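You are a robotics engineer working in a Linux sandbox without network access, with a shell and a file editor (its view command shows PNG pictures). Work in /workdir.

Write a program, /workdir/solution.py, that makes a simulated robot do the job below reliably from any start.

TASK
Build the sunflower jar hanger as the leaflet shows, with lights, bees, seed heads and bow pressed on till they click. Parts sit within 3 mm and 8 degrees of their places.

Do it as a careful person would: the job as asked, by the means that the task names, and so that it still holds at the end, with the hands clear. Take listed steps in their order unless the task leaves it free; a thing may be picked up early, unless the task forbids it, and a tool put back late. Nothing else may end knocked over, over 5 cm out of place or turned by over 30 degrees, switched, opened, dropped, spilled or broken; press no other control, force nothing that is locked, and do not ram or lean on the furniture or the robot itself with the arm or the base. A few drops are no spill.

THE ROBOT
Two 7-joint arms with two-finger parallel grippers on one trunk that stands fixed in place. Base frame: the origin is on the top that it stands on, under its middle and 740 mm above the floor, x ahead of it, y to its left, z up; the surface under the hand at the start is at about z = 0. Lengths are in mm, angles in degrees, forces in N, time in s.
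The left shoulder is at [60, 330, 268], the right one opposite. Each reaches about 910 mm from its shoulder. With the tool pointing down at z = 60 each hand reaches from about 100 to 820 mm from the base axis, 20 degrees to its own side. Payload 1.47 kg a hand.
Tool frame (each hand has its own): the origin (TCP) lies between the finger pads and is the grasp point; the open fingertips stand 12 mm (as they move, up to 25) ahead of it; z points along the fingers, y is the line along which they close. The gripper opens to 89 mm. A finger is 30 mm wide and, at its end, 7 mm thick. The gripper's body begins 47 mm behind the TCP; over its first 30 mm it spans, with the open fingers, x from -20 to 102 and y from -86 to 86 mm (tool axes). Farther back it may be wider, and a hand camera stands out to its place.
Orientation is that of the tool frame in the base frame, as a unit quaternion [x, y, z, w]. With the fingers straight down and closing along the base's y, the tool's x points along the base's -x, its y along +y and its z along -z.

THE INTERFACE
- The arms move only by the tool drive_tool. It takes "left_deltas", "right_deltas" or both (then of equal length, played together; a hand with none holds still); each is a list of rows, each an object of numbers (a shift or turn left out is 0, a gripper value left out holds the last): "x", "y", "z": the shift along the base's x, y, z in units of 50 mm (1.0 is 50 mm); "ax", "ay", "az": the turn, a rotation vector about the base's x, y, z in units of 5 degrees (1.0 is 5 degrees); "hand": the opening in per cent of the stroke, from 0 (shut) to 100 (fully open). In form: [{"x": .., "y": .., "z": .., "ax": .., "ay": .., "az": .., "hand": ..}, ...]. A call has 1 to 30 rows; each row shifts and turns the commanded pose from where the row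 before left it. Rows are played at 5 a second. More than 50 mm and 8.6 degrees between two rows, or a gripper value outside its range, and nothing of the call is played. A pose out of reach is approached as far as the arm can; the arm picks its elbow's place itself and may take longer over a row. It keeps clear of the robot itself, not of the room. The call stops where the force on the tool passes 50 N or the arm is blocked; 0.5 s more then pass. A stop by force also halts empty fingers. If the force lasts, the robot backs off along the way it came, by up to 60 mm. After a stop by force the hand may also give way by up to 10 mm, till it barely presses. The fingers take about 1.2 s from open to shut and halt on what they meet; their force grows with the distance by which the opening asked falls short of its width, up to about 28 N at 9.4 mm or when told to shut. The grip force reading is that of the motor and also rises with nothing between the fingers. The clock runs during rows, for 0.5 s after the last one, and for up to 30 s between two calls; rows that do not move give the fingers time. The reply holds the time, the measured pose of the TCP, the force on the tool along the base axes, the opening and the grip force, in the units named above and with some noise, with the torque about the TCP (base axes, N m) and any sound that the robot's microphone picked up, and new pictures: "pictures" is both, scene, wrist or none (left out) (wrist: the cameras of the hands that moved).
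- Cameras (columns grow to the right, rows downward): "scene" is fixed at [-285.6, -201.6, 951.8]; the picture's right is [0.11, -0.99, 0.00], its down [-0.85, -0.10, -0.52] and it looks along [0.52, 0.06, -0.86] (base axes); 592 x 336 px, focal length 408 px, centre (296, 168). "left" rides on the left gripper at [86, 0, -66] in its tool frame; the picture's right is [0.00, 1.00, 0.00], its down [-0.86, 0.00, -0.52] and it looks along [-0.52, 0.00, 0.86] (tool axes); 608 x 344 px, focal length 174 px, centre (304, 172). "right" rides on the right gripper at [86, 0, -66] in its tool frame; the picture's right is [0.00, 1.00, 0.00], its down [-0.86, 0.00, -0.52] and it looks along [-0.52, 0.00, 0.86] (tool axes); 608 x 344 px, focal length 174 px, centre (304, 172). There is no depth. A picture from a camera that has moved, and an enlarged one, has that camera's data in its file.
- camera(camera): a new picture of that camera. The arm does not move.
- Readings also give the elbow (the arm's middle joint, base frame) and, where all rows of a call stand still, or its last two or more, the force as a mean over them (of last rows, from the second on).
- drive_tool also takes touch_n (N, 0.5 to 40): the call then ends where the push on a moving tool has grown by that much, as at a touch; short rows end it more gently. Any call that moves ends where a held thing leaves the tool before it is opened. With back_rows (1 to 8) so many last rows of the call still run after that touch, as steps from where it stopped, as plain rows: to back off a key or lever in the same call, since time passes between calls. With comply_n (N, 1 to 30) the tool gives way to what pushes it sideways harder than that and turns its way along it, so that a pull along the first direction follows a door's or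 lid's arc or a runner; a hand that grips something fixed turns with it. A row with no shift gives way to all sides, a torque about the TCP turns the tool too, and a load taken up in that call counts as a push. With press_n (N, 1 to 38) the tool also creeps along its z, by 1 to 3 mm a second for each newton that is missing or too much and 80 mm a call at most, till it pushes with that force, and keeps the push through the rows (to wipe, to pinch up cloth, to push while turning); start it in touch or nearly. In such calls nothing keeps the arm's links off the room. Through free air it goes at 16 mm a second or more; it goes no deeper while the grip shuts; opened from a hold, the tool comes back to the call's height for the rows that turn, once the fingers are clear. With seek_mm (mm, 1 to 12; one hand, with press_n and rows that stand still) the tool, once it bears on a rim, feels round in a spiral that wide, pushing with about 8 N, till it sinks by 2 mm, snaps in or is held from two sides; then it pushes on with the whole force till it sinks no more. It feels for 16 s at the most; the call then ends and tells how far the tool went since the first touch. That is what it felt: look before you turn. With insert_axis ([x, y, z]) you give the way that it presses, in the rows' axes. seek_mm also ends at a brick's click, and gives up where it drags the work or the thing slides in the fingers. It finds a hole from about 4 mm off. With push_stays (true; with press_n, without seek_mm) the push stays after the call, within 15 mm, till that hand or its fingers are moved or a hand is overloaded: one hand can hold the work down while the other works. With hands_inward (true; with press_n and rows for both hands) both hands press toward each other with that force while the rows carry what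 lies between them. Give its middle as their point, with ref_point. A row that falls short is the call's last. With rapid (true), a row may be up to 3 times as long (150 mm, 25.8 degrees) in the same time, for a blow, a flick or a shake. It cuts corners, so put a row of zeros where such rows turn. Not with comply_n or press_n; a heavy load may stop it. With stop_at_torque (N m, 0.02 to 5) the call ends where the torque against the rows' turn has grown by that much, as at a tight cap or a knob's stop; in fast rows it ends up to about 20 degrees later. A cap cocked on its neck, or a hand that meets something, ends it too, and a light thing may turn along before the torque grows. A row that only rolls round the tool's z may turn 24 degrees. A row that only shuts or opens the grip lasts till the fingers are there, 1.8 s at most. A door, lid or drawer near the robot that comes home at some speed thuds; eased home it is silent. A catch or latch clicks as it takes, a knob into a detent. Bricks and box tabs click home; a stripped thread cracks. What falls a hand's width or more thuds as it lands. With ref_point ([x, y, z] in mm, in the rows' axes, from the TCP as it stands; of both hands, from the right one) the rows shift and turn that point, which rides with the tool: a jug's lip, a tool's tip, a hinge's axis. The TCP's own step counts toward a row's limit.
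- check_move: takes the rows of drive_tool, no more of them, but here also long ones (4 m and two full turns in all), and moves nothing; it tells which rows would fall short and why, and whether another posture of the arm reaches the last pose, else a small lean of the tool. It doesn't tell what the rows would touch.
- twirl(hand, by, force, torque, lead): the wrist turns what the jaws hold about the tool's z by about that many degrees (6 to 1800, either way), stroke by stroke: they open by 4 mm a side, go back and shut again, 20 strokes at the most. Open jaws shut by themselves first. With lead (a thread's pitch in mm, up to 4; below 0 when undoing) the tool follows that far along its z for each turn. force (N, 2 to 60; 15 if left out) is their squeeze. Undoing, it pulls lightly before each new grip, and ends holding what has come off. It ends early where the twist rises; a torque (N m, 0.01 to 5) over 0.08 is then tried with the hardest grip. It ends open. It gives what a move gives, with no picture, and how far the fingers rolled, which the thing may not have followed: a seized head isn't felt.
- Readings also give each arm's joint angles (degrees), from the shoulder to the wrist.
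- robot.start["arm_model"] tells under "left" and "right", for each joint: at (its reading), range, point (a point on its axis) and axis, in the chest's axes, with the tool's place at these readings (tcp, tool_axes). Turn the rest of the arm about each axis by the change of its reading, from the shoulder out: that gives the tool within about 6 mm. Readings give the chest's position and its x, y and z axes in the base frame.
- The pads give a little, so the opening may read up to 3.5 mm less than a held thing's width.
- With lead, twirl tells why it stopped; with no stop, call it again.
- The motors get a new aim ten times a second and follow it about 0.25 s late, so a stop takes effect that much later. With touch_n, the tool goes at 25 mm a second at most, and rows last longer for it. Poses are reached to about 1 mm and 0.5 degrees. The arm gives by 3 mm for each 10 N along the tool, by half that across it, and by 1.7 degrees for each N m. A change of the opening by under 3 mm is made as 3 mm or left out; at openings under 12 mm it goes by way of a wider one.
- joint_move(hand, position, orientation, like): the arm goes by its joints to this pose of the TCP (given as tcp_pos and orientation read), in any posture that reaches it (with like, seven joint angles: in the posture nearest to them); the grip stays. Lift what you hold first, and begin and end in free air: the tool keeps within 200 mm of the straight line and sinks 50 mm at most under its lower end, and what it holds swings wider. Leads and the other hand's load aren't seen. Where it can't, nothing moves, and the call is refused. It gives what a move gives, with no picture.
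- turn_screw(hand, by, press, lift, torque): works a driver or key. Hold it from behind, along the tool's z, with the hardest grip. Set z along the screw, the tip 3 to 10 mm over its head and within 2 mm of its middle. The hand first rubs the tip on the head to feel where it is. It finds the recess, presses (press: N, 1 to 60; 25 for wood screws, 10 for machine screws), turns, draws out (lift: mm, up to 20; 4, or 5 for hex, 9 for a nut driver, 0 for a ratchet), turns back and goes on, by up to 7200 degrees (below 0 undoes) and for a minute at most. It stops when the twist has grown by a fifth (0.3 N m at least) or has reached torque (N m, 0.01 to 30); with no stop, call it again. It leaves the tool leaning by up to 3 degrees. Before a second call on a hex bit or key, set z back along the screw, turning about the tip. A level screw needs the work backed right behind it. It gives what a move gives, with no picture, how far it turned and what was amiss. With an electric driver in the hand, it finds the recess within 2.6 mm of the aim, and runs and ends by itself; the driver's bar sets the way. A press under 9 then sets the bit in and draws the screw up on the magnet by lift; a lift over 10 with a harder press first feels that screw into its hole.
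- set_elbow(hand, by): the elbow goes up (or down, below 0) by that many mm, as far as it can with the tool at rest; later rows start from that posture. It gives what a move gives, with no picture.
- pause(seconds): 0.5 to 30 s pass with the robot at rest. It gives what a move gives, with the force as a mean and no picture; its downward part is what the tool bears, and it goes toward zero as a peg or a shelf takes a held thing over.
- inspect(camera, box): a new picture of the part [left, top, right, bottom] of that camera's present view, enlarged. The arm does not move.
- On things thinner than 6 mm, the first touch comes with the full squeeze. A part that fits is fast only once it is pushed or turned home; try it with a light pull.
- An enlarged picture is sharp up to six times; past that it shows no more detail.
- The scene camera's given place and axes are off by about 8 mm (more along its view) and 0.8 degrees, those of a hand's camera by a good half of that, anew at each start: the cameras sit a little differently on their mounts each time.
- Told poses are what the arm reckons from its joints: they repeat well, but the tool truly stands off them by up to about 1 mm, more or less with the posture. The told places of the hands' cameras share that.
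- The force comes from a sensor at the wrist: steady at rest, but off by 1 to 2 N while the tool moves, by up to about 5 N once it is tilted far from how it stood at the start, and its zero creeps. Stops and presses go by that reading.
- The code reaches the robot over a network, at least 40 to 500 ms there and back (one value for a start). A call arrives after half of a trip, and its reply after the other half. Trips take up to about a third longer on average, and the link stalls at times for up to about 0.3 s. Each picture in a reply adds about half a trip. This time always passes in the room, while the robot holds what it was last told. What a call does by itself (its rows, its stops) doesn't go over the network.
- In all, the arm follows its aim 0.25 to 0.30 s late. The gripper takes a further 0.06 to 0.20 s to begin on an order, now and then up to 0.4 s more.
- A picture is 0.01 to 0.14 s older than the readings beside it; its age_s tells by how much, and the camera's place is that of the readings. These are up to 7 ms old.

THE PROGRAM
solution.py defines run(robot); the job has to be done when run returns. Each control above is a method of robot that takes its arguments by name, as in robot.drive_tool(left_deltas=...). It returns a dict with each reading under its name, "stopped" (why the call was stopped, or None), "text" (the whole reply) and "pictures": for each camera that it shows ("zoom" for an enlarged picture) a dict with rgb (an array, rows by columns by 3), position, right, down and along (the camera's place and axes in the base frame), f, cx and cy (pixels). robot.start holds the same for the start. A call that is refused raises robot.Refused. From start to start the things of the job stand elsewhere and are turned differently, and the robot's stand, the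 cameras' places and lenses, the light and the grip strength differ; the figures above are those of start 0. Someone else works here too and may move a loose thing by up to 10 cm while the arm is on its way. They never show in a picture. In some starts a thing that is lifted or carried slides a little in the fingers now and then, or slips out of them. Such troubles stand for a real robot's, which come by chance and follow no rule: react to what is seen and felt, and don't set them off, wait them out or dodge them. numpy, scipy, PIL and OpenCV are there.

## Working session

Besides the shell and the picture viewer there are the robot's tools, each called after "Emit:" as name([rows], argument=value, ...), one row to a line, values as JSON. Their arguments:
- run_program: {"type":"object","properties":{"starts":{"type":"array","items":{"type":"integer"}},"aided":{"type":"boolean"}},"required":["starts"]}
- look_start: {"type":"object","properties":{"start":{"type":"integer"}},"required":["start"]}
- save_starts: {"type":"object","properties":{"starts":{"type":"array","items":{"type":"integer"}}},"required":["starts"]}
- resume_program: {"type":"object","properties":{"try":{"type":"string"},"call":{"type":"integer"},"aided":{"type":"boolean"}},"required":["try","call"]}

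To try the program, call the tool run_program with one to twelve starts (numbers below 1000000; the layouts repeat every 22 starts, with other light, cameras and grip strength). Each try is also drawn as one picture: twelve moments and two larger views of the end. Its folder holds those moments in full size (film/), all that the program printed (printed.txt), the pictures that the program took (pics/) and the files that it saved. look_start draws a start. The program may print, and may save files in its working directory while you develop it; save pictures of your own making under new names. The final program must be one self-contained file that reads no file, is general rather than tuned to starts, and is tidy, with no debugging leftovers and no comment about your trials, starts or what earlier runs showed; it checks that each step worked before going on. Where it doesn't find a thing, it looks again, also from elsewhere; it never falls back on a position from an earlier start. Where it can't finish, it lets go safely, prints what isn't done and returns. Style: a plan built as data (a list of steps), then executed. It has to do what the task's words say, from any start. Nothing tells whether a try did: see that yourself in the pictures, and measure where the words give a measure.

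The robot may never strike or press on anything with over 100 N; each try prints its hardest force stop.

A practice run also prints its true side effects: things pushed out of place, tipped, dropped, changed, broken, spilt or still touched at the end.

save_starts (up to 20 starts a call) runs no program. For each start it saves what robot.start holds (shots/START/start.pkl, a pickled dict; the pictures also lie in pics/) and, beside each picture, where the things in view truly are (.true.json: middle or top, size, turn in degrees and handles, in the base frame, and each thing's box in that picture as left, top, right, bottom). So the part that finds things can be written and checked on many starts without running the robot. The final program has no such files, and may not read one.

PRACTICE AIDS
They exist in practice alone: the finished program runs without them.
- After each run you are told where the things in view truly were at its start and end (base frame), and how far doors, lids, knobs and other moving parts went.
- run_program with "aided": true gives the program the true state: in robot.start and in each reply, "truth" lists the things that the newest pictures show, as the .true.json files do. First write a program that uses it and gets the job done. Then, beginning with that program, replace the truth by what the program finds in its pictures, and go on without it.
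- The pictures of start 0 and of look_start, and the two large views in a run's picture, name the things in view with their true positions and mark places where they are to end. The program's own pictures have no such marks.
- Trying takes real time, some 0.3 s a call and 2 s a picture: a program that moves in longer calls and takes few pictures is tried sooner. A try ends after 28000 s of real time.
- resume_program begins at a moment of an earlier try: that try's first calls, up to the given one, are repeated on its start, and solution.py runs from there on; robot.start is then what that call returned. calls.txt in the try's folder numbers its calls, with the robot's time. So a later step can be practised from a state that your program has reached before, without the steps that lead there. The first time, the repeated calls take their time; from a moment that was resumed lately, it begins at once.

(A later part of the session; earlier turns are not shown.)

```bash
cd /workdir; ls; ls dev dev/src; wc -l dev/src/*; cat solution.py
```

```text
dev
pics
runs
shots
solution.py
start0
v
dev:
__pycache__
ba.py
ba0.npy
base.py
boardtop.py
build.py
cal.pkl
exp.py
exp2.py
kin.py
kit.py
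lab.pkl
leaflets.pkl
main.py
mont.py
show.py
src
t_bias.py
t_cal.py
t_feat.py
t_leaflet.py
t_paint.py
t_parts.py
t_parts2.py
t_tune.py
truthall.py

dev/src:
00_head.py
10_shapes.py
20_arm.py
30_space.py
40_picture.py
45_fit.py
50_finding.py
60_body.py
70_mover.py
75_scout.py
  101 dev/src/00_head.py
  220 dev/src/10_shapes.py
  119 dev/src/20_arm.py
  152 dev/src/30_space.py
  171 dev/src/40_picture.py
   98 dev/src/45_fit.py
   96 dev/src/50_finding.py
  123 dev/src/60_body.py
   53 dev/src/70_mover.py
   79 dev/src/75_scout.py
 1212 total
import sys; sys.path.insert(0,'/workdir/dev')
from kit import *
def run(robot):
    robot=Logged(robot); s=Scout(robot); t0=time.time(); log=dict(views=[])
    try:
        s.get_bearings(); s.lay_out_cells()
        log.update(leaflet=s.leaflet,board=s.board.pose,mount=s.mount_error)
        for i in range(6):
            robot.truth={}
            try: p,cells=s.survey(s.board.middle+[100,0,0])
            except Trouble as e: print('TROUBLE',e); continue
            if p is None: print('no view'); continue
            log['views'].append(dict(p=pack(p),cells=cells,truth=list(robot.truth.values()),read={k:v for k,v in s.reading.items() if k not in('pictures','text','truth')}))
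    finally:
        pickle.dump(log,open('survey.pkl','wb')); print('unseen',(s.looks==0).sum(),'real',time.time()-t0,'sim',s.reading['t'])
```

```bash
cd /workdir; cat dev/src/00_head.py dev/src/10_shapes.py
```

```text
"""Build the sunflower jar hanger as the leaflet shows.

Lengths are in mm, angles in degrees; poses are 4 x 4 matrices in the base frame.
"""
import heapq
from dataclasses import dataclass, field, replace
from functools import cached_property

import cv2
import numpy as np
from scipy import ndimage
from scipy.optimize import least_squares, minimize
from scipy.spatial import ConvexHull, cKDTree
from scipy.spatial.transform import Rotation


class Trouble(Exception):
    """Something didn't go as planned; the message says what."""


# ---------------------------------------------------------------- geometry

UP = np.array([0.0, 0.0, 1.0])


def about(axis, degrees):
    """Rotation matrices about the x, y or z axis (0, 1, 2)."""
    angle = np.radians(degrees)
    i, j = (axis + 1) % 3, (axis + 2) % 3
    R = np.zeros(np.shape(angle) + (3, 3))
    R[..., axis, axis] = 1
    R[..., i, i] = R[..., j, j] = np.cos(angle)
    R[..., j, i] = np.sin(angle)
    R[..., i, j] = -R[..., j, i]
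    return R


def pose(position=(0, 0, 0), R=np.eye(3)):
    T = np.eye(4)
    T[:3, :3], T[:3, 3] = R, position
    return T


def flat(x=0.0, y=0.0, z=0.0, yaw=0.0):
    return pose((x, y, z), about(2, yaw))


def twist(v):
    """The pose of a shift v[:3] and a rotation vector v[3:]."""
    return pose(v[:3], Rotation.from_rotvec(v[3:], degrees=True).as_matrix())


def inverse(T):
    return np.linalg.inv(T)


def apply(T, points):
    return np.asarray(points, float) @ np.swapaxes(T[..., :3, :3], -1, -2) + (
        T[:3, 3] if T.ndim == 2 else T[..., None, :3, 3])


def raised(T, by):
    return flat(z=by) @ T


def difference(A, B):
    """Shift and rotation vector that lead from A to B, in the base's axes."""
    turn = B[..., :3, :3] @ np.swapaxes(A[..., :3, :3], -1, -2)
    return np.concatenate([B[..., :3, 3] - A[..., :3, 3],
                           Rotation.from_matrix(turn).as_rotvec(degrees=True)], -1)


def apart(A, B):
    """Distance and angle between two poses."""
    d = difference(A, B)
    return norm(d[..., :3]), norm(d[..., 3:])


def norm(v):
    return np.linalg.norm(v, axis=-1)


def unit(v):
    return v / np.maximum(norm(v), 1e-9)[..., None]


def wrap(degrees, period=360.0):
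    return (degrees + period / 2) % period - period / 2


def yaw_of(T):
    return np.degrees(np.arctan2(T[1, 0], T[0, 0]))


def lean_of(T):
    return np.degrees(np.arccos(np.clip(T[2, 2], -1, 1)))


def downward(yaw, tilt=0.0):
    """Tool axes with the camera facing along yaw and the fingers leaning that way by tilt."""
    return about(2, yaw) @ about(1, 180.0 - tilt)
# ---------------------------------------------------------------- what the things look like

# Paints: colour as a share of the table's, the least and most that light and shade make of it, and its scatter.
PAINTS = {
    "table": (1.0, 1.0, 1.0, 0.5, 1.5, 0.045), "white": (1.16, 1.17, 1.19, 0.5, 1.2, 0.06),
    "black": (0.29, 0.28, 0.29, 0.3, 1.4, 0.07), "check": (0.5, 0.5, 0.5, 0.2, 1.5, 0.07),
    "hole": (0.25, 0.25, 0.25, 0.0, 1.4, 0.12), "blue": (0.69, 0.92, 1.0, 0.3, 1.25, 0.07),
    "green": (0.44, 0.65, 0.39, 0.25, 1.4, 0.06), "red": (0.72, 0.29, 0.32, 0.3, 1.4, 0.07),
    "brown": (0.56, 0.36, 0.27, 0.3, 1.3, 0.06), "raffia": (0.72, 0.49, 0.35, 0.4, 1.4, 0.06),
    "orange": (1.1, 0.66, 0.24, 0.4, 1.3, 0.07), "yellow": (1.14, 0.95, 0.29, 0.4, 1.3, 0.08),
    "honey": (1.3, 1.0, 0.54, 0.6, 1.2, 0.1), "pink": (1.31, 1.21, 1.15, 0.65, 1.15, 0.08),
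    "ochre": (1.09, 0.84, 0.27, 0.45, 1.25, 0.1), "gold": (0.91, 0.72, 0.44, 0.45, 1.25, 0.07),
    "cream": (1.2, 1.1, 0.8, 0.55, 1.2, 0.08), "wood": (1.0, 0.86, 0.68, 0.45, 1.3, 0.07),
    "brass": (0.55, 0.52, 0.25, 0.4, 1.6, 0.12)}
PALETTE = np.array(list(PAINTS.values()), np.float32)


def oval(rx, ry=None, at=(0, 0), count=28):
    angles = np.linspace(0, 2 * np.pi, count, endpoint=False)
    return np.c_[rx * np.cos(angles), (ry or rx) * np.sin(angles)] + at


def rounded(x0, x1, half, r):
    """A rectangle with rounded corners."""
    arc = oval(r, count=48)
    return np.vstack([np.roll(arc, -12 * k, 0)[:13] + corner for k, corner in enumerate(
        [(x1 - r, half - r), (x0 + r, half - r), (x0 + r, r - half), (x1 - r, r - half)])])


def level(outline, z):
    return np.c_[outline, np.full(len(outline), float(z))]


def turned(outline, degrees):
    return outline @ about(2, degrees)[:2, :2].T


def slab(outline, z0, z1, paint, layer=0, side=None):
    """The sides and the top face of a flat convex body."""
    return [(np.vstack([level(outline, z0), level(outline, z1)]), side or paint, layer),
            (level(outline, z1), paint, layer + 1)]


def lathe(profile, paint, layer=0, at=(0, 0)):
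    """A round body, given by radii and heights."""
    return [(np.vstack([level(oval(r, at=at), z) for r, z in profile]), paint, layer)]


def spots(places, radius, z, paint, layer):
    return [(level(oval(radius, at=at), z), paint, layer) for at in places]


class Shape:
    """A thing as convex pieces (points, paint, layer); a later layer covers an earlier one."""

    def __init__(self, pieces):
        self.pieces = pieces
        self.points = np.vstack([piece[0] for piece in pieces])
        self.first = np.cumsum([0] + [len(piece[0]) for piece in pieces])
        self.middles = np.array([(piece[0].min(0) + piece[0].max(0)) / 2 for piece in pieces])
        self.paints = np.array([list(PAINTS).index(piece[1]) for piece in pieces] + [-1])
        self.layers = np.array([piece[2] for piece in pieces] + [-1])
        self.radius, self.height = norm(self.points[:, :2]).max(), self.points[:, 2].max()

    @cached_property
    def cloud(self):
        """Points that cover the thing from above and from the sides."""
        rows = []
        for points, _, _ in self.pieces:
            low, high = points.min(0), points.max(0)
            hull = ConvexHull(points[:, :2])
            grid = np.mgrid[low[0]:high[0]:3, low[1]:high[1]:3].reshape(2, -1).T
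            rows.append(level(grid[(grid @ hull.equations[:, :2].T + hull.equations[:, 2]).max(1) < 0], high[2]))
            rows += [level(points[hull.vertices, :2], z) for z in np.arange(high[2], low[2], -6)]
        rows = np.vstack(rows)
        return rows[np.unique(np.round(rows / 2), axis=0, return_index=True)[1]]


def leaf_shape():
    x = np.linspace(-30, 30, 21)
    y = np.sqrt(41.1 ** 2 - x ** 2) - 28.1
    return Shape(slab(np.vstack([np.c_[x, y], np.c_[x, -y]]), 0, 9, "green") + spots([(-12, 0), (12, 0)], 3, 9, "hole", 2))


def plate_shape():
    outline = np.vstack([turned(oval(2.0, at=(28.7, 0), count=24)[[-2, -1, 0, 1, 2]], 30 + 60 * k) for k in range(6)])
    dots = [(-16.2, 6.3), (-16.2, -13.0), (6.8, -19.0), (10.0, 0.0)]
    return Shape(slab(outline, 0, 9, "honey", side="raffia") + spots(dots, 5.7, 9, "pink", 2)
                 + spots([(-21, -9), (-21, 9)], 2.4, 9, "hole", 3))


def band_shape():
    return Shape(slab(rounded(-16, 16, 75, 5.3), 0.3, 11, "raffia") + spots([(0, -42), (0, 42)], 3.45, 11, "hole", 2))


def ring_shape(radius, paint):
    petal = radius * np.array([[0, 0], [0.7605, -0.1736], [0.9, -0.1], [1, 0], [0.9, 0.1], [0.7605, 0.1736]])
    pieces = [piece for k in range(14) for piece in slab(turned(petal, k * 360 / 14), 0, 3, paint)]
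    return Shape(pieces + slab(oval(12), 3, 12, paint, 2) + spots([(0, 0)], 3.4, 12, "hole", 4))


def head_shape(radius, paint):
    return Shape(lathe([(radius, 0), (radius, 9.3), (radius - 3, 12)], paint))


def bee_shape():
    cuts, pieces = [-16, -10.55, -7.1, -3.85, 3.9, 7.45, 11.55, 16], []
    for k, ends in enumerate(zip(cuts, cuts[1:])):
        rim = np.vstack([np.sqrt(1 - (x / 16) ** 2) * oval(8.4, 5)[:15] @ [[0, 1, 0], [0, 0, 1]] + [x, 0, 9]
                         for x in np.linspace(*ends, 7)])
        pieces.append((np.vstack([rim, rim * [1, 1, 0]]), ("black", "ochre")[k % 2], 0))
    wing = turned(oval(7.5, 3.65), 28) + (1, 4.8)
    return Shape(pieces + [(np.vstack([level(wing, 13.5), level(wing, 14.7)]) * [1, side, 1], "white", 1) for side in (-1, 1)])


def light_shape():
    dome = [(6.55 * np.cos(a), 27.6 + 6.55 * np.sin(a)) for a in np.linspace(0, 1.5, 6)]
    return Shape(lathe([(5.1, 0), (6, 1.2), (6, 23.8)], "white") + lathe([(6.35, 23.8)] + dome, "cream"))


def bow_shape():
    y, half, top = np.array([[7, 13.4, 23, 28.5], [5.7, 8.8, 10.4, 10.8], [1.5, 5, 7, 2.8]])
    loop = np.vstack([np.c_[a * half, y, 7.2 + b * top] for a in (-1, 1) for b in (-1, 1)])
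    tail = np.array([[7, 2, 4], [5, 8, 4], [27, 26, 2], [34, 15, 2]], float)
    pieces = [(cloth * [1, side, 1], "check", layer) for layer, cloth in enumerate((tail, loop)) for side in (-1, 1)]
    return Shape(pieces + lathe([(8, 8), (8, 12), (5, 16)], "gold", 2) + spots([(0, 0)], 5, 16, "gold", 3))


BOARD_TOP = 12.0
LIGHT_HOLES = [(-56, 84), (36, 91), (136, 80), (-24, -86), (72, -88)]
BAND_PINS = [(-139, 42), (-139, -42)]
PLATE_PINS = [(-103, -43), (-103, -61)]
BEE_PINS = [(-70, 14), (-22, -40), (134, -76)]
LEAF_PLACES = [(68, 64, 20), (124, 22, 62), (34, -58, 15)]
POSTS = {"large": (2, 36), "small": (90, -32)}


def board_shape():
    def pin(at, radius, top, paint, foot=BOARD_TOP):
        return lathe([(radius, foot), (radius, top - 1.2), (radius - 0.8, top)], paint, 4, at)

    body, neck = rounded(-112.3, 160, 105, 37), rounded(-160, -90, 70, 6.5)
    pieces = slab(body, 0, BOARD_TOP, "blue") + slab(neck, 0, BOARD_TOP, "blue")
    pieces += spots(LIGHT_HOLES, 6, BOARD_TOP, "hole", 2)
    pieces += pin(BAND_PINS[0], 3, 29, "wood") + pin(BAND_PINS[1], 3, 23, "wood")
    for at in PLATE_PINS + BEE_PINS:
        pieces += pin(at, 1.85, 20.7 if at in PLATE_PINS else 17.3, "brass")
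    for x, y, yaw in LEAF_PLACES:
        for at in turned(np.array([[-12, 0], [12, 0]]), yaw) + (x, y):
            pieces += pin(at, 2.45, 20.8, "wood")
    for at in POSTS.values():
        pieces += slab(oval(14, at=at), BOARD_TOP, 22, "wood", 2) + pin(at, 3, 53, "wood", 22)
    return Shape(pieces)


def rack_shape():
    return Shape(slab(rounded(-20, 20, 90, 3), 0, 16, "wood") + spots([(0, y) for y in range(-72, 73, 36)], 6.5, 16, "hole", 2))



@dataclass(eq=False)
class Kind:
    """A sort of thing, and how it is recognised and handled."""
    name: str
    shape: Shape
    turns: int  # into how many like sectors it falls about its upright axis; 0 if it is round
    clear: float  # share of its edges that a good picture shows
    guesses: int = 1  # how many turns of it look much alike
    width: float = 0.0  # between the jaws
    jaws: tuple = ()  # yaws of the hand at which it can be gripped
    tips: float = 1.8  # height of the fingertips over its foot
    clicks: bool = False
    rests: tuple = (np.eye(4),)  # the ways in which it may lie on a level surface

    def yaws(self, step):
        """Turns that differ in looks, about step degrees apart."""
        period = 360 / self.turns if self.turns else step
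        return np.linspace(0, period, max(round(period / step), 1), endpoint=False)

    def alike(self):
        """Turns that leave it as it is."""
        return np.linspace(0, 360, self.turns or 12, endpoint=False)


AROUND = tuple(range(0, 360, 30))
LYING = flat(z=6.2) @ pose(R=about(1, 89.0)) @ flat(z=-27.5)
BOARD = Kind("board", board_shape(), 1, 0.72, 2)
RACK = Kind("rack", rack_shape(), 2, 0.67)
LEAF = Kind("leaf", leaf_shape(), 2, 0.9, 1, 26, (0, 180))
PLATE = Kind("plate", plate_shape(), 1, 0.75, 6, 54, tuple(range(30, 360, 60)))
BAND = Kind("band", band_shape(), 2, 0.8, 1, 32, (90, 270))
BEE = Kind("bee", bee_shape(), 1, 0.72, 4, 19, (0, 180), clicks=True)
LIGHT = Kind("light", light_shape(), 0, 0.55, 6, 13, AROUND, 14, True, (np.eye(4), LYING))
RINGS = {(size, paint): Kind(f"{size} {paint} ring", ring_shape(radius, paint), 14, 0.75, 1, 24,
                             tuple(np.arange(14) * 360 / 14), 5)
         for size, paint, radius in [("large", "orange", 48), ("large", "yellow", 40),
                                     ("small", "orange", 36), ("small", "yellow", 29)]}
HEADS = {size: Kind(f"{paint} seed head", head_shape(radius, paint), 0, 0.9, 1, 2 * radius, AROUND, clicks=True)
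         for size, paint, radius in [("large", "red", 18), ("small", "brown", 14)]}
BOW = Kind("bow", bow_shape(), 1, 0.5, 2, 20, (90, 270), 6, True)
LOOSE_KINDS = [RACK, LEAF, PLATE, BAND, BEE, LIGHT, BOW, *RINGS.values(), *HEADS.values()]


@dataclass(eq=False)
class Thing:
    kind: Kind
    pose: np.ndarray

    @property
    def points(self):
        return apply(self.pose, self.kind.shape.points)

    @property
    def cloud(self):
        return apply(self.pose, self.kind.shape.cloud)

    @property
    def middle(self):
        points = self.points
        return (points.min(0) + points.max(0)) / 2
```

```bash
cd /workdir; cat dev/src/20_arm.py dev/src/30_space.py
```

```text
# ---------------------------------------------------------------- the robot's build

HANDS = ("left", "right")
OTHER = {"left": "right", "right": "left"}
SHOULDER = {"left": np.array([60.0, 330.0, 268.0]), "right": np.array([60.0, -330.0, 268.0])}
SENSE = {"left": np.array([-1, 1, -1, 1, -1, 1, -1]), "right": np.ones(7)}
AXES = (2, 1, 2, 1, 2, 1, 2)
LINKS = np.array([[0, 0, 0], [0, 0, 0], [52.5, 0, 293], [-77.5, 0, 342.5], [0, 0, 0], [-76, 0, 247], [0, 0, 0]])
LIMITS = np.array([[-175, 175], [-116, 118], [-175, 175], [30, 181], [-175, 175], [-95, 178], [-175, 175]])
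TOOL_AXES = about(2, 180.0)
CAMERA_MOUNT = pose((86, 0, -66), about(1, -31.1) @ about(2, 90.0))
STROKE = 88.9

# Balls that fill the links: joint that carries it, centre from that joint, radius.
ARM_BALLS = np.array([
    [0, 0, 55, 0, 62], [0, 0, -55, 0, 62], [1, 0, 50, 90, 58], [1, 0, -50, 90, 58], [1, 0, 0, 170, 56],
    [2, 25, 0, 235, 60], [3, 0, 50, 0, 66], [3, 0, -50, 0, 66], [3, -60, 45, 60, 66], [3, -60, -45, 60, 66],
    [3, -77, 0, 130, 52], [3, -77, 0, 195, 50], [4, 0, 40, -80, 48], [4, 0, -40, -80, 48],
    [4, 0, 45, 0, 50], [4, 0, -45, 0, 50], [5, -76, 0, -10, 52], [5, -76, 0, 50, 48]])
SHOULDER_BALLS, WRIST_BALLS = slice(0, 5), slice(12, 18)
FIXED_BALLS = np.array(
    [[60 + x, y, z, r] for y in (-330, 330) for x, z, r in
     [(0, -5, 68), (0, 50, 56), (0, 100, 56), (0, 150, 56), (0, 200, 60), (-80, 30, 40)]]
    + [[0, 0, z, 58] for z in (10, 50)] + [[x, 0, 103, 34] for x in (-85, -45, 0, 42)]
    + [[-9 - 152 * k, 0, 113 + 600 * k, 34] for k in np.linspace(0, 1, 15)] + [[-130, 0, 860, 110]])


def fingertip(opening):
    """How far the fingertips stand ahead of the TCP."""
    return np.sqrt(55.0 ** 2 - (opening / 2 - 8.5) ** 2) - 29.8


def hand_balls(opening):
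    """Balls that fill the hand (tool frame): those of the finger pads, and the others."""
    tip, y = fingertip(opening), opening / 2
    pads = [[x, s * (y + 3.5), tip - z, 3.8] for s in (-1, 1) for x in (-11.5, -4, 4, 11.5) for z in (3.8, 11)]
    pads += [[x, s * (y + 5.5), tip - z, 6.5] for s in (-1, 1) for x in (-9, 0, 9) for z in (20, 32)]
    rest = [[0, s * dy, z, r] for s in (-1, 1) for dy, z, r in
            [(y + 12, tip - 46, 15), (y + 23, tip - 66, 20), (22, -70, 24), (y / 2 + 30, -80, 24), (16, -102, 34)]]
    rest += [[0, 0, -130, 45], [0, 0, -160, 45], [88, 0, -73, 26], [72, 0, -105, 14], [52, 0, -125, 14]]
    return np.array(pads), np.array(rest, float)


def chain(hand, q):
    """Axes and places of the seven joints, and the tool's pose, for rows of joint angles."""
    q = np.atleast_2d(q) * SENSE[hand]
    R, p = np.eye(3), np.tile(SHOULDER[hand], (len(q), 1))
    frames, places = [], []
    for i in range(7):
        R = R @ about(AXES[i], q[:, i])
        frames.append(R)
        places.append(p)
        p = p + R @ LINKS[i]
    T = np.tile(np.eye(4), (len(q), 1, 1))
    T[:, :3, :3], T[:, :3, 3] = R @ TOOL_AXES, p
    return np.stack(frames, 1), np.stack(places, 1), T


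def link_balls(frames, places):
    joint = ARM_BALLS[:, 0]
    return places[:, joint] + np.einsum("nkij,kj->nki", frames[:, joint], ARM_BALLS[:, 1:4])


def follow(hand, q, goal, steps=4):
    """The joint angles to which a straight move leads: the arm takes the least joint motion."""
    q = np.array(q, float, ndmin=2)
    for left in [*range(steps, 0, -1), 1, 1]:
        frames, places, T = chain(hand, q)
        axes = frames[:, range(7), :, AXES].swapaxes(0, 1) * SENSE[hand][:, None]
        J = np.concatenate([np.cross(axes, T[:, None, :3, 3] - places) / 1000, axes], -1)
        error = difference(T, goal) * np.repeat([1e-3, np.pi / 180], 3) / left
        q += np.degrees(J @ np.linalg.solve(J.swapaxes(1, 2) @ J + 1e-5 * np.eye(6), error[..., None]))[..., 0]
    return q


def slack(q):
    """Degrees left to the nearest joint limit."""
    return np.minimum(q - LIMITS[:, 0], LIMITS[:, 1] - q).min(-1)


def postures(hand, tools, step=6.0):
    """Joint angles that reach the tool poses, and for each row the index of its pose."""
    upper, fore = LINKS[2], LINKS[3]
    rolls = np.arange(-165.0, 166.0, step)
    index, q7 = np.repeat(np.arange(len(tools)), len(rolls)), np.tile(rolls, len(tools))
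    R6 = tools[index, :3, :3] @ TOOL_AXES @ about(2, -q7)
    wrist = tools[index, :3, 3] - R6 @ LINKS[5] - SHOULDER[hand]
    bend = (norm(wrist) ** 2 - upper @ upper - fore @ fore) / (2 * norm(upper) * norm(fore))
    q4 = np.degrees(np.arccos(np.clip(bend, -1, 1)) + np.arctan2(upper[0], upper[2]) - np.arctan2(fore[0], fore[2]))
    line = unit(upper + about(1, q4) @ fore)
    across = np.cross([0, 1.0, 0], line)
    forearm = about(1, q4) @ UP
    w = unit(wrist)
    slope = np.sum(R6[:, :, 1] * w, -1)
    e1 = unit(R6[:, :, 1] - slope[:, None] * w)
    cos = -np.sum(forearm * line, -1) * slope / (np.sum(forearm * across, -1) * np.sqrt(1.000001 - slope ** 2))
    k = np.flatnonzero((np.abs(bend) < 1) & (np.abs(cos) < 1))
    rows = []
    for side in (1, -1):
        n = cos[k, None] * e1[k] + side * np.sqrt(1 - cos[k, None] ** 2) * np.cross(w[k], e1[k])
        R3 = (np.stack([n, np.cross(w[k], n), w[k]], -1)
              @ np.stack([across[k], np.cross(line[k], across[k]), line[k]], 1))
        rest = (R3 @ about(1, q4[k])).swapaxes(1, 2) @ R6[k]
        for s in (1, -1):
            q = np.degrees(np.column_stack([
                np.arctan2(s * R3[:, 1, 2], s * R3[:, 0, 2]), s * np.arccos(np.clip(R3[:, 2, 2], -1, 1)),
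                np.arctan2(s * R3[:, 2, 1], -s * R3[:, 2, 0]), np.radians(q4[k]),
                np.arctan2(-rest[:, 0, 1], rest[:, 1, 1]), np.arctan2(-rest[:, 2, 0], rest[:, 2, 2]),
                np.radians(q7[k])]))
            rows.append(q * SENSE[hand])
    q, index = np.concatenate(rows), np.tile(index[k], 4)
    keep = (slack(q) > 7) & (np.abs(q[:, 2]) < 110) & (np.abs(q[:, 4]) < 150)
    return q[keep], index[keep]


def awkwardness(q):
    """Low for a posture with the elbow up, away from the limits and from full stretch."""
    return ((q[:, 2] / 70) ** 2 + (q[:, 4] / 110) ** 2 + np.maximum(25 - slack(q), 0) / 15
            + np.maximum(np.abs(q[:, 1]) - 60, 0) / 40)
# ---------------------------------------------------------------- free space and paths

LEAFLET_SIZE, LEAFLET_LEAN = (428.0, 306.0), 30.0
# The work place as seen from the middle of the leaflet's foot (x into the leaflet, y to its left).
TABLE = ((-590.0, 205.0), (-650.0, 650.0))
WALLS = np.array([[-1.0, 0.0, 205.0], [0.0, 1.0, 765.0]])
HOVER = 60.0


def gap_between(a, radii_a, b, radii_b):
    """Least gap between two sets of balls, for each row of a."""
    squared = (a ** 2).sum(-1)[..., None] + (b ** 2).sum(-1)[..., None, :] - 2 * a @ np.swapaxes(b, -1, -2)
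    return (np.sqrt(np.maximum(squared, 0)) - radii_a[:, None] - radii_b).min((-1, -2))


class Space:
    """The room left for one arm, with a given opening and load, among the given things."""

    def __init__(self, hand, leaflet, other_balls, things, opening, load=None):
        self.hand, self.to_room = hand, inverse(leaflet)
        self.pads, self.rest = hand_balls(opening)
        self.load = np.zeros((0, 4)) if load is None else load
        self.robot = np.vstack([FIXED_BALLS, other_balls + [0, 0, 0, 25]])
        self.tree = cKDTree(things if len(things) else [[0, 0, -1e4]])

    def from_room(self, centres, radii):
        x, y, z = np.moveaxis(apply(self.to_room, centres), -1, 0)
        sin, cos = np.sin(np.radians(LEAFLET_LEAN)), np.cos(np.radians(LEAFLET_LEAN))
        front, along = z * sin - x * cos, x * sin + z * cos
        beyond = np.maximum(along - LEAFLET_SIZE[1], 0)
        profile = np.where(beyond > 0, np.hypot(front, beyond), front)
        profile = np.where(front < 0, np.maximum(z - LEAFLET_SIZE[1] * cos, 0), profile)
        gap = np.hypot(profile, np.maximum(np.abs(y) - LEAFLET_SIZE[0] / 2, 0))
        for a, b, c in WALLS:
            gap = np.minimum(gap, a * x + b * y + c)
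        return (gap - radii).min(-1)

    def from_things(self, centres, radii):
        gap = np.full(centres.shape[:-1], 100.0)
        low = centres[..., 2] - radii < 80
        gap[low] = self.tree.query(centres[low], distance_upper_bound=90)[0]
        return np.minimum((gap - radii).min(-1), 25)

    def hand_gap(self, tools):
        """Spare room round the hand at these tool poses; below 0 it is too tight."""
        small = np.vstack([self.pads, self.load])
        pads, rest = apply(tools, small[:, :3]), apply(tools, self.rest[:, :3])
        radii = self.rest[:, 3]
        return np.min([
            self.from_room(pads, small[:, 3]) - 6, self.from_things(pads, small[:, 3]) - 1.5,
            gap_between(pads, small[:, 3], self.robot[:, :3], self.robot[:, 3]) - 4,
            self.from_room(rest, radii) - 8, self.from_things(rest, radii) - 4,
            (rest[..., 2] - radii).min(-1) - 6,
            gap_between(rest, radii, self.robot[:, :3], self.robot[:, 3]) - 6], 0)

    def arm_gap(self, q):
        """Spare room round the arm's links in these postures."""
        frames, places, tools = chain(self.hand, q)
        links, radii = link_balls(frames, places), ARM_BALLS[:, 4]
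        hand = np.vstack([self.rest, self.load, self.pads[::5]])
        front = np.concatenate([links[:, WRIST_BALLS], apply(tools, hand[:, :3])], 1)
        front_radii = np.concatenate([radii[WRIST_BALLS], hand[:, 3]])
        return np.min([
            self.from_room(links, radii) - 20, (links[..., 2] - radii).min(-1) - 25,
            self.from_things(links[:, WRIST_BALLS], radii[WRIST_BALLS]) - 4,
            gap_between(links[:, 5:], radii[5:], self.robot[:, :3], self.robot[:, 3]) - 10,
            gap_between(front, front_radii, links[:, SHOULDER_BALLS], radii[SHOULDER_BALLS]) - 6,
            gap_between(apply(tools, self.rest[-5:, :3]), self.rest[-5:, 3], links[:, 6:14], radii[6:14]) - 4], 0)

    def gap(self, q):
        return np.minimum(self.arm_gap(q), self.hand_gap(chain(self.hand, q)[2]))

    def reach(self, tools, near=None, rise=HOVER, tries=10):
        """For each tool pose: the cost of getting there from straight above, and the posture to begin in."""
        tools = np.asarray(tools)
        costs, best = np.full(len(tools), np.inf), np.zeros((len(tools), 7))
        room = self.hand_gap(tools)
        for height in np.linspace(0, rise, 6)[1:] if rise else ():
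            open_ = room > 0
            room[open_] = np.minimum(room[open_], self.hand_gap(raised(tools[open_], height)))
        open_ = np.flatnonzero(room > 0)
        q, index = postures(self.hand, tools[open_])
        index = open_[index]
        cost = awkwardness(q) + np.maximum(5 - room[index], 0) / 4
        if near is not None:
            cost += np.abs(q - near).max(1) / 250 + np.abs(q - near).mean(1) / 100
        order = np.lexsort((cost, index))
        q, index, cost = q[order], index[order], cost[order]
        rank = np.arange(len(q)) - np.searchsorted(index, index)
        for first, last in ((0, 2), (2, tries), (tries, 5 * tries)):
            k = np.flatnonzero((rank >= first) & (rank < last) & np.isinf(costs[index]))
            gap = self.arm_gap(q[k]) if len(k) else np.zeros(0)
            k, gap = k[gap > 0], gap[gap > 0]
            if not len(k):
                continue
            goal = raised(tools[index[k]], rise)
            above = follow(self.hand, q[k], goal, 2)
            gap = np.minimum(gap, self.arm_gap(above))
            good = (gap > 0) & (slack(above) > 5) & (apart(chain(self.hand, above)[2], goal)[0] < 1)
            for i, total, start in zip(index[k][good], (cost[k] + np.maximum(15 - gap, 0) / 15)[good], above[good]):
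                if total < costs[i]:
                    costs[i], best[i] = total, start
        return costs, best

    def route(self, start, goal):
        """Postures that lead from start to goal by straight moves of the joints, or None."""
        ends = np.array([start, goal])
        need = np.minimum(self.gap(ends), 10) - 1.5
        if need[1] < -3:
            return None

        def free(a, b):
            q = np.linspace(a, b, int(np.abs(b - a).max() / 2.5) + 3)
            close = np.abs(q[:, None] - ends).max(-1) < 12
            return np.all(self.gap(q) > np.where(close, need, max(need.min(), 4)).min(-1))

        if free(start, goal):
            return [start, goal]
        tools = chain(self.hand, ends)[2]
        lifted = [follow(self.hand, ends, raised(tools, by)) for by in (40, 100, 200)]
        folded = [ends * [1, 0, 0, 0, 0, 0, 1] + [0, q2, 0, q4, 0, 180 - q2 - q4, 0]
                  for q2, q4 in ((-30, 120), (-10, 80), (0, 45))]
        mixed = [np.where(np.arange(7) == 6, pair[::-1], pair) for pair in lifted[1:] + folded]
        random = np.random.default_rng(0)
        share = random.random((80, 1))
        scattered = share * lifted[1][0] + (1 - share) * lifted[1][1] + random.normal(0, 22, (80, 7))
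        nodes = np.vstack(lifted + folded + mixed + [scattered])
        nodes = nodes[slack(nodes) > 3]
        nodes = np.vstack([ends, nodes[self.gap(nodes) > 2]])
        length = np.abs(nodes[:, None] - nodes) @ [1, 1.5, 1, 1, 0.5, 0.5, 0.3] + 25
        queue, done = [(0.0, 0.0, [0])], set()
        while queue:
            _, so_far, way = heapq.heappop(queue)
            here = way[-1]
            if here in done or (len(way) > 1 and not free(nodes[way[-2]], nodes[here])):
                continue
            if here == 1:
                return list(nodes[way])
            done.add(here)
            for k in set(range(len(nodes))) - done:
                heapq.heappush(queue, (so_far + length[here, k] + length[k, 1] * (k != 1),
                                       so_far + length[here, k], way + [k]))
        return None


def short_legs(hand, a, b):
    """Cut a straight move of the joints into legs on which the tool runs nearly straight."""
    p = chain(hand, np.linspace(a, b, 15))[2][:, :3, 3]
    bulge = norm(p - np.linspace(p[0], p[-1], 15)).max()
    if bulge < 110 and p[:, 2].min() > min(p[0, 2], p[-1, 2]) - 25 and np.abs(b - a).max() < 170:
        return [b]
    return short_legs(hand, a, (a + b) / 2) + short_legs(hand, (a + b) / 2, b)
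```

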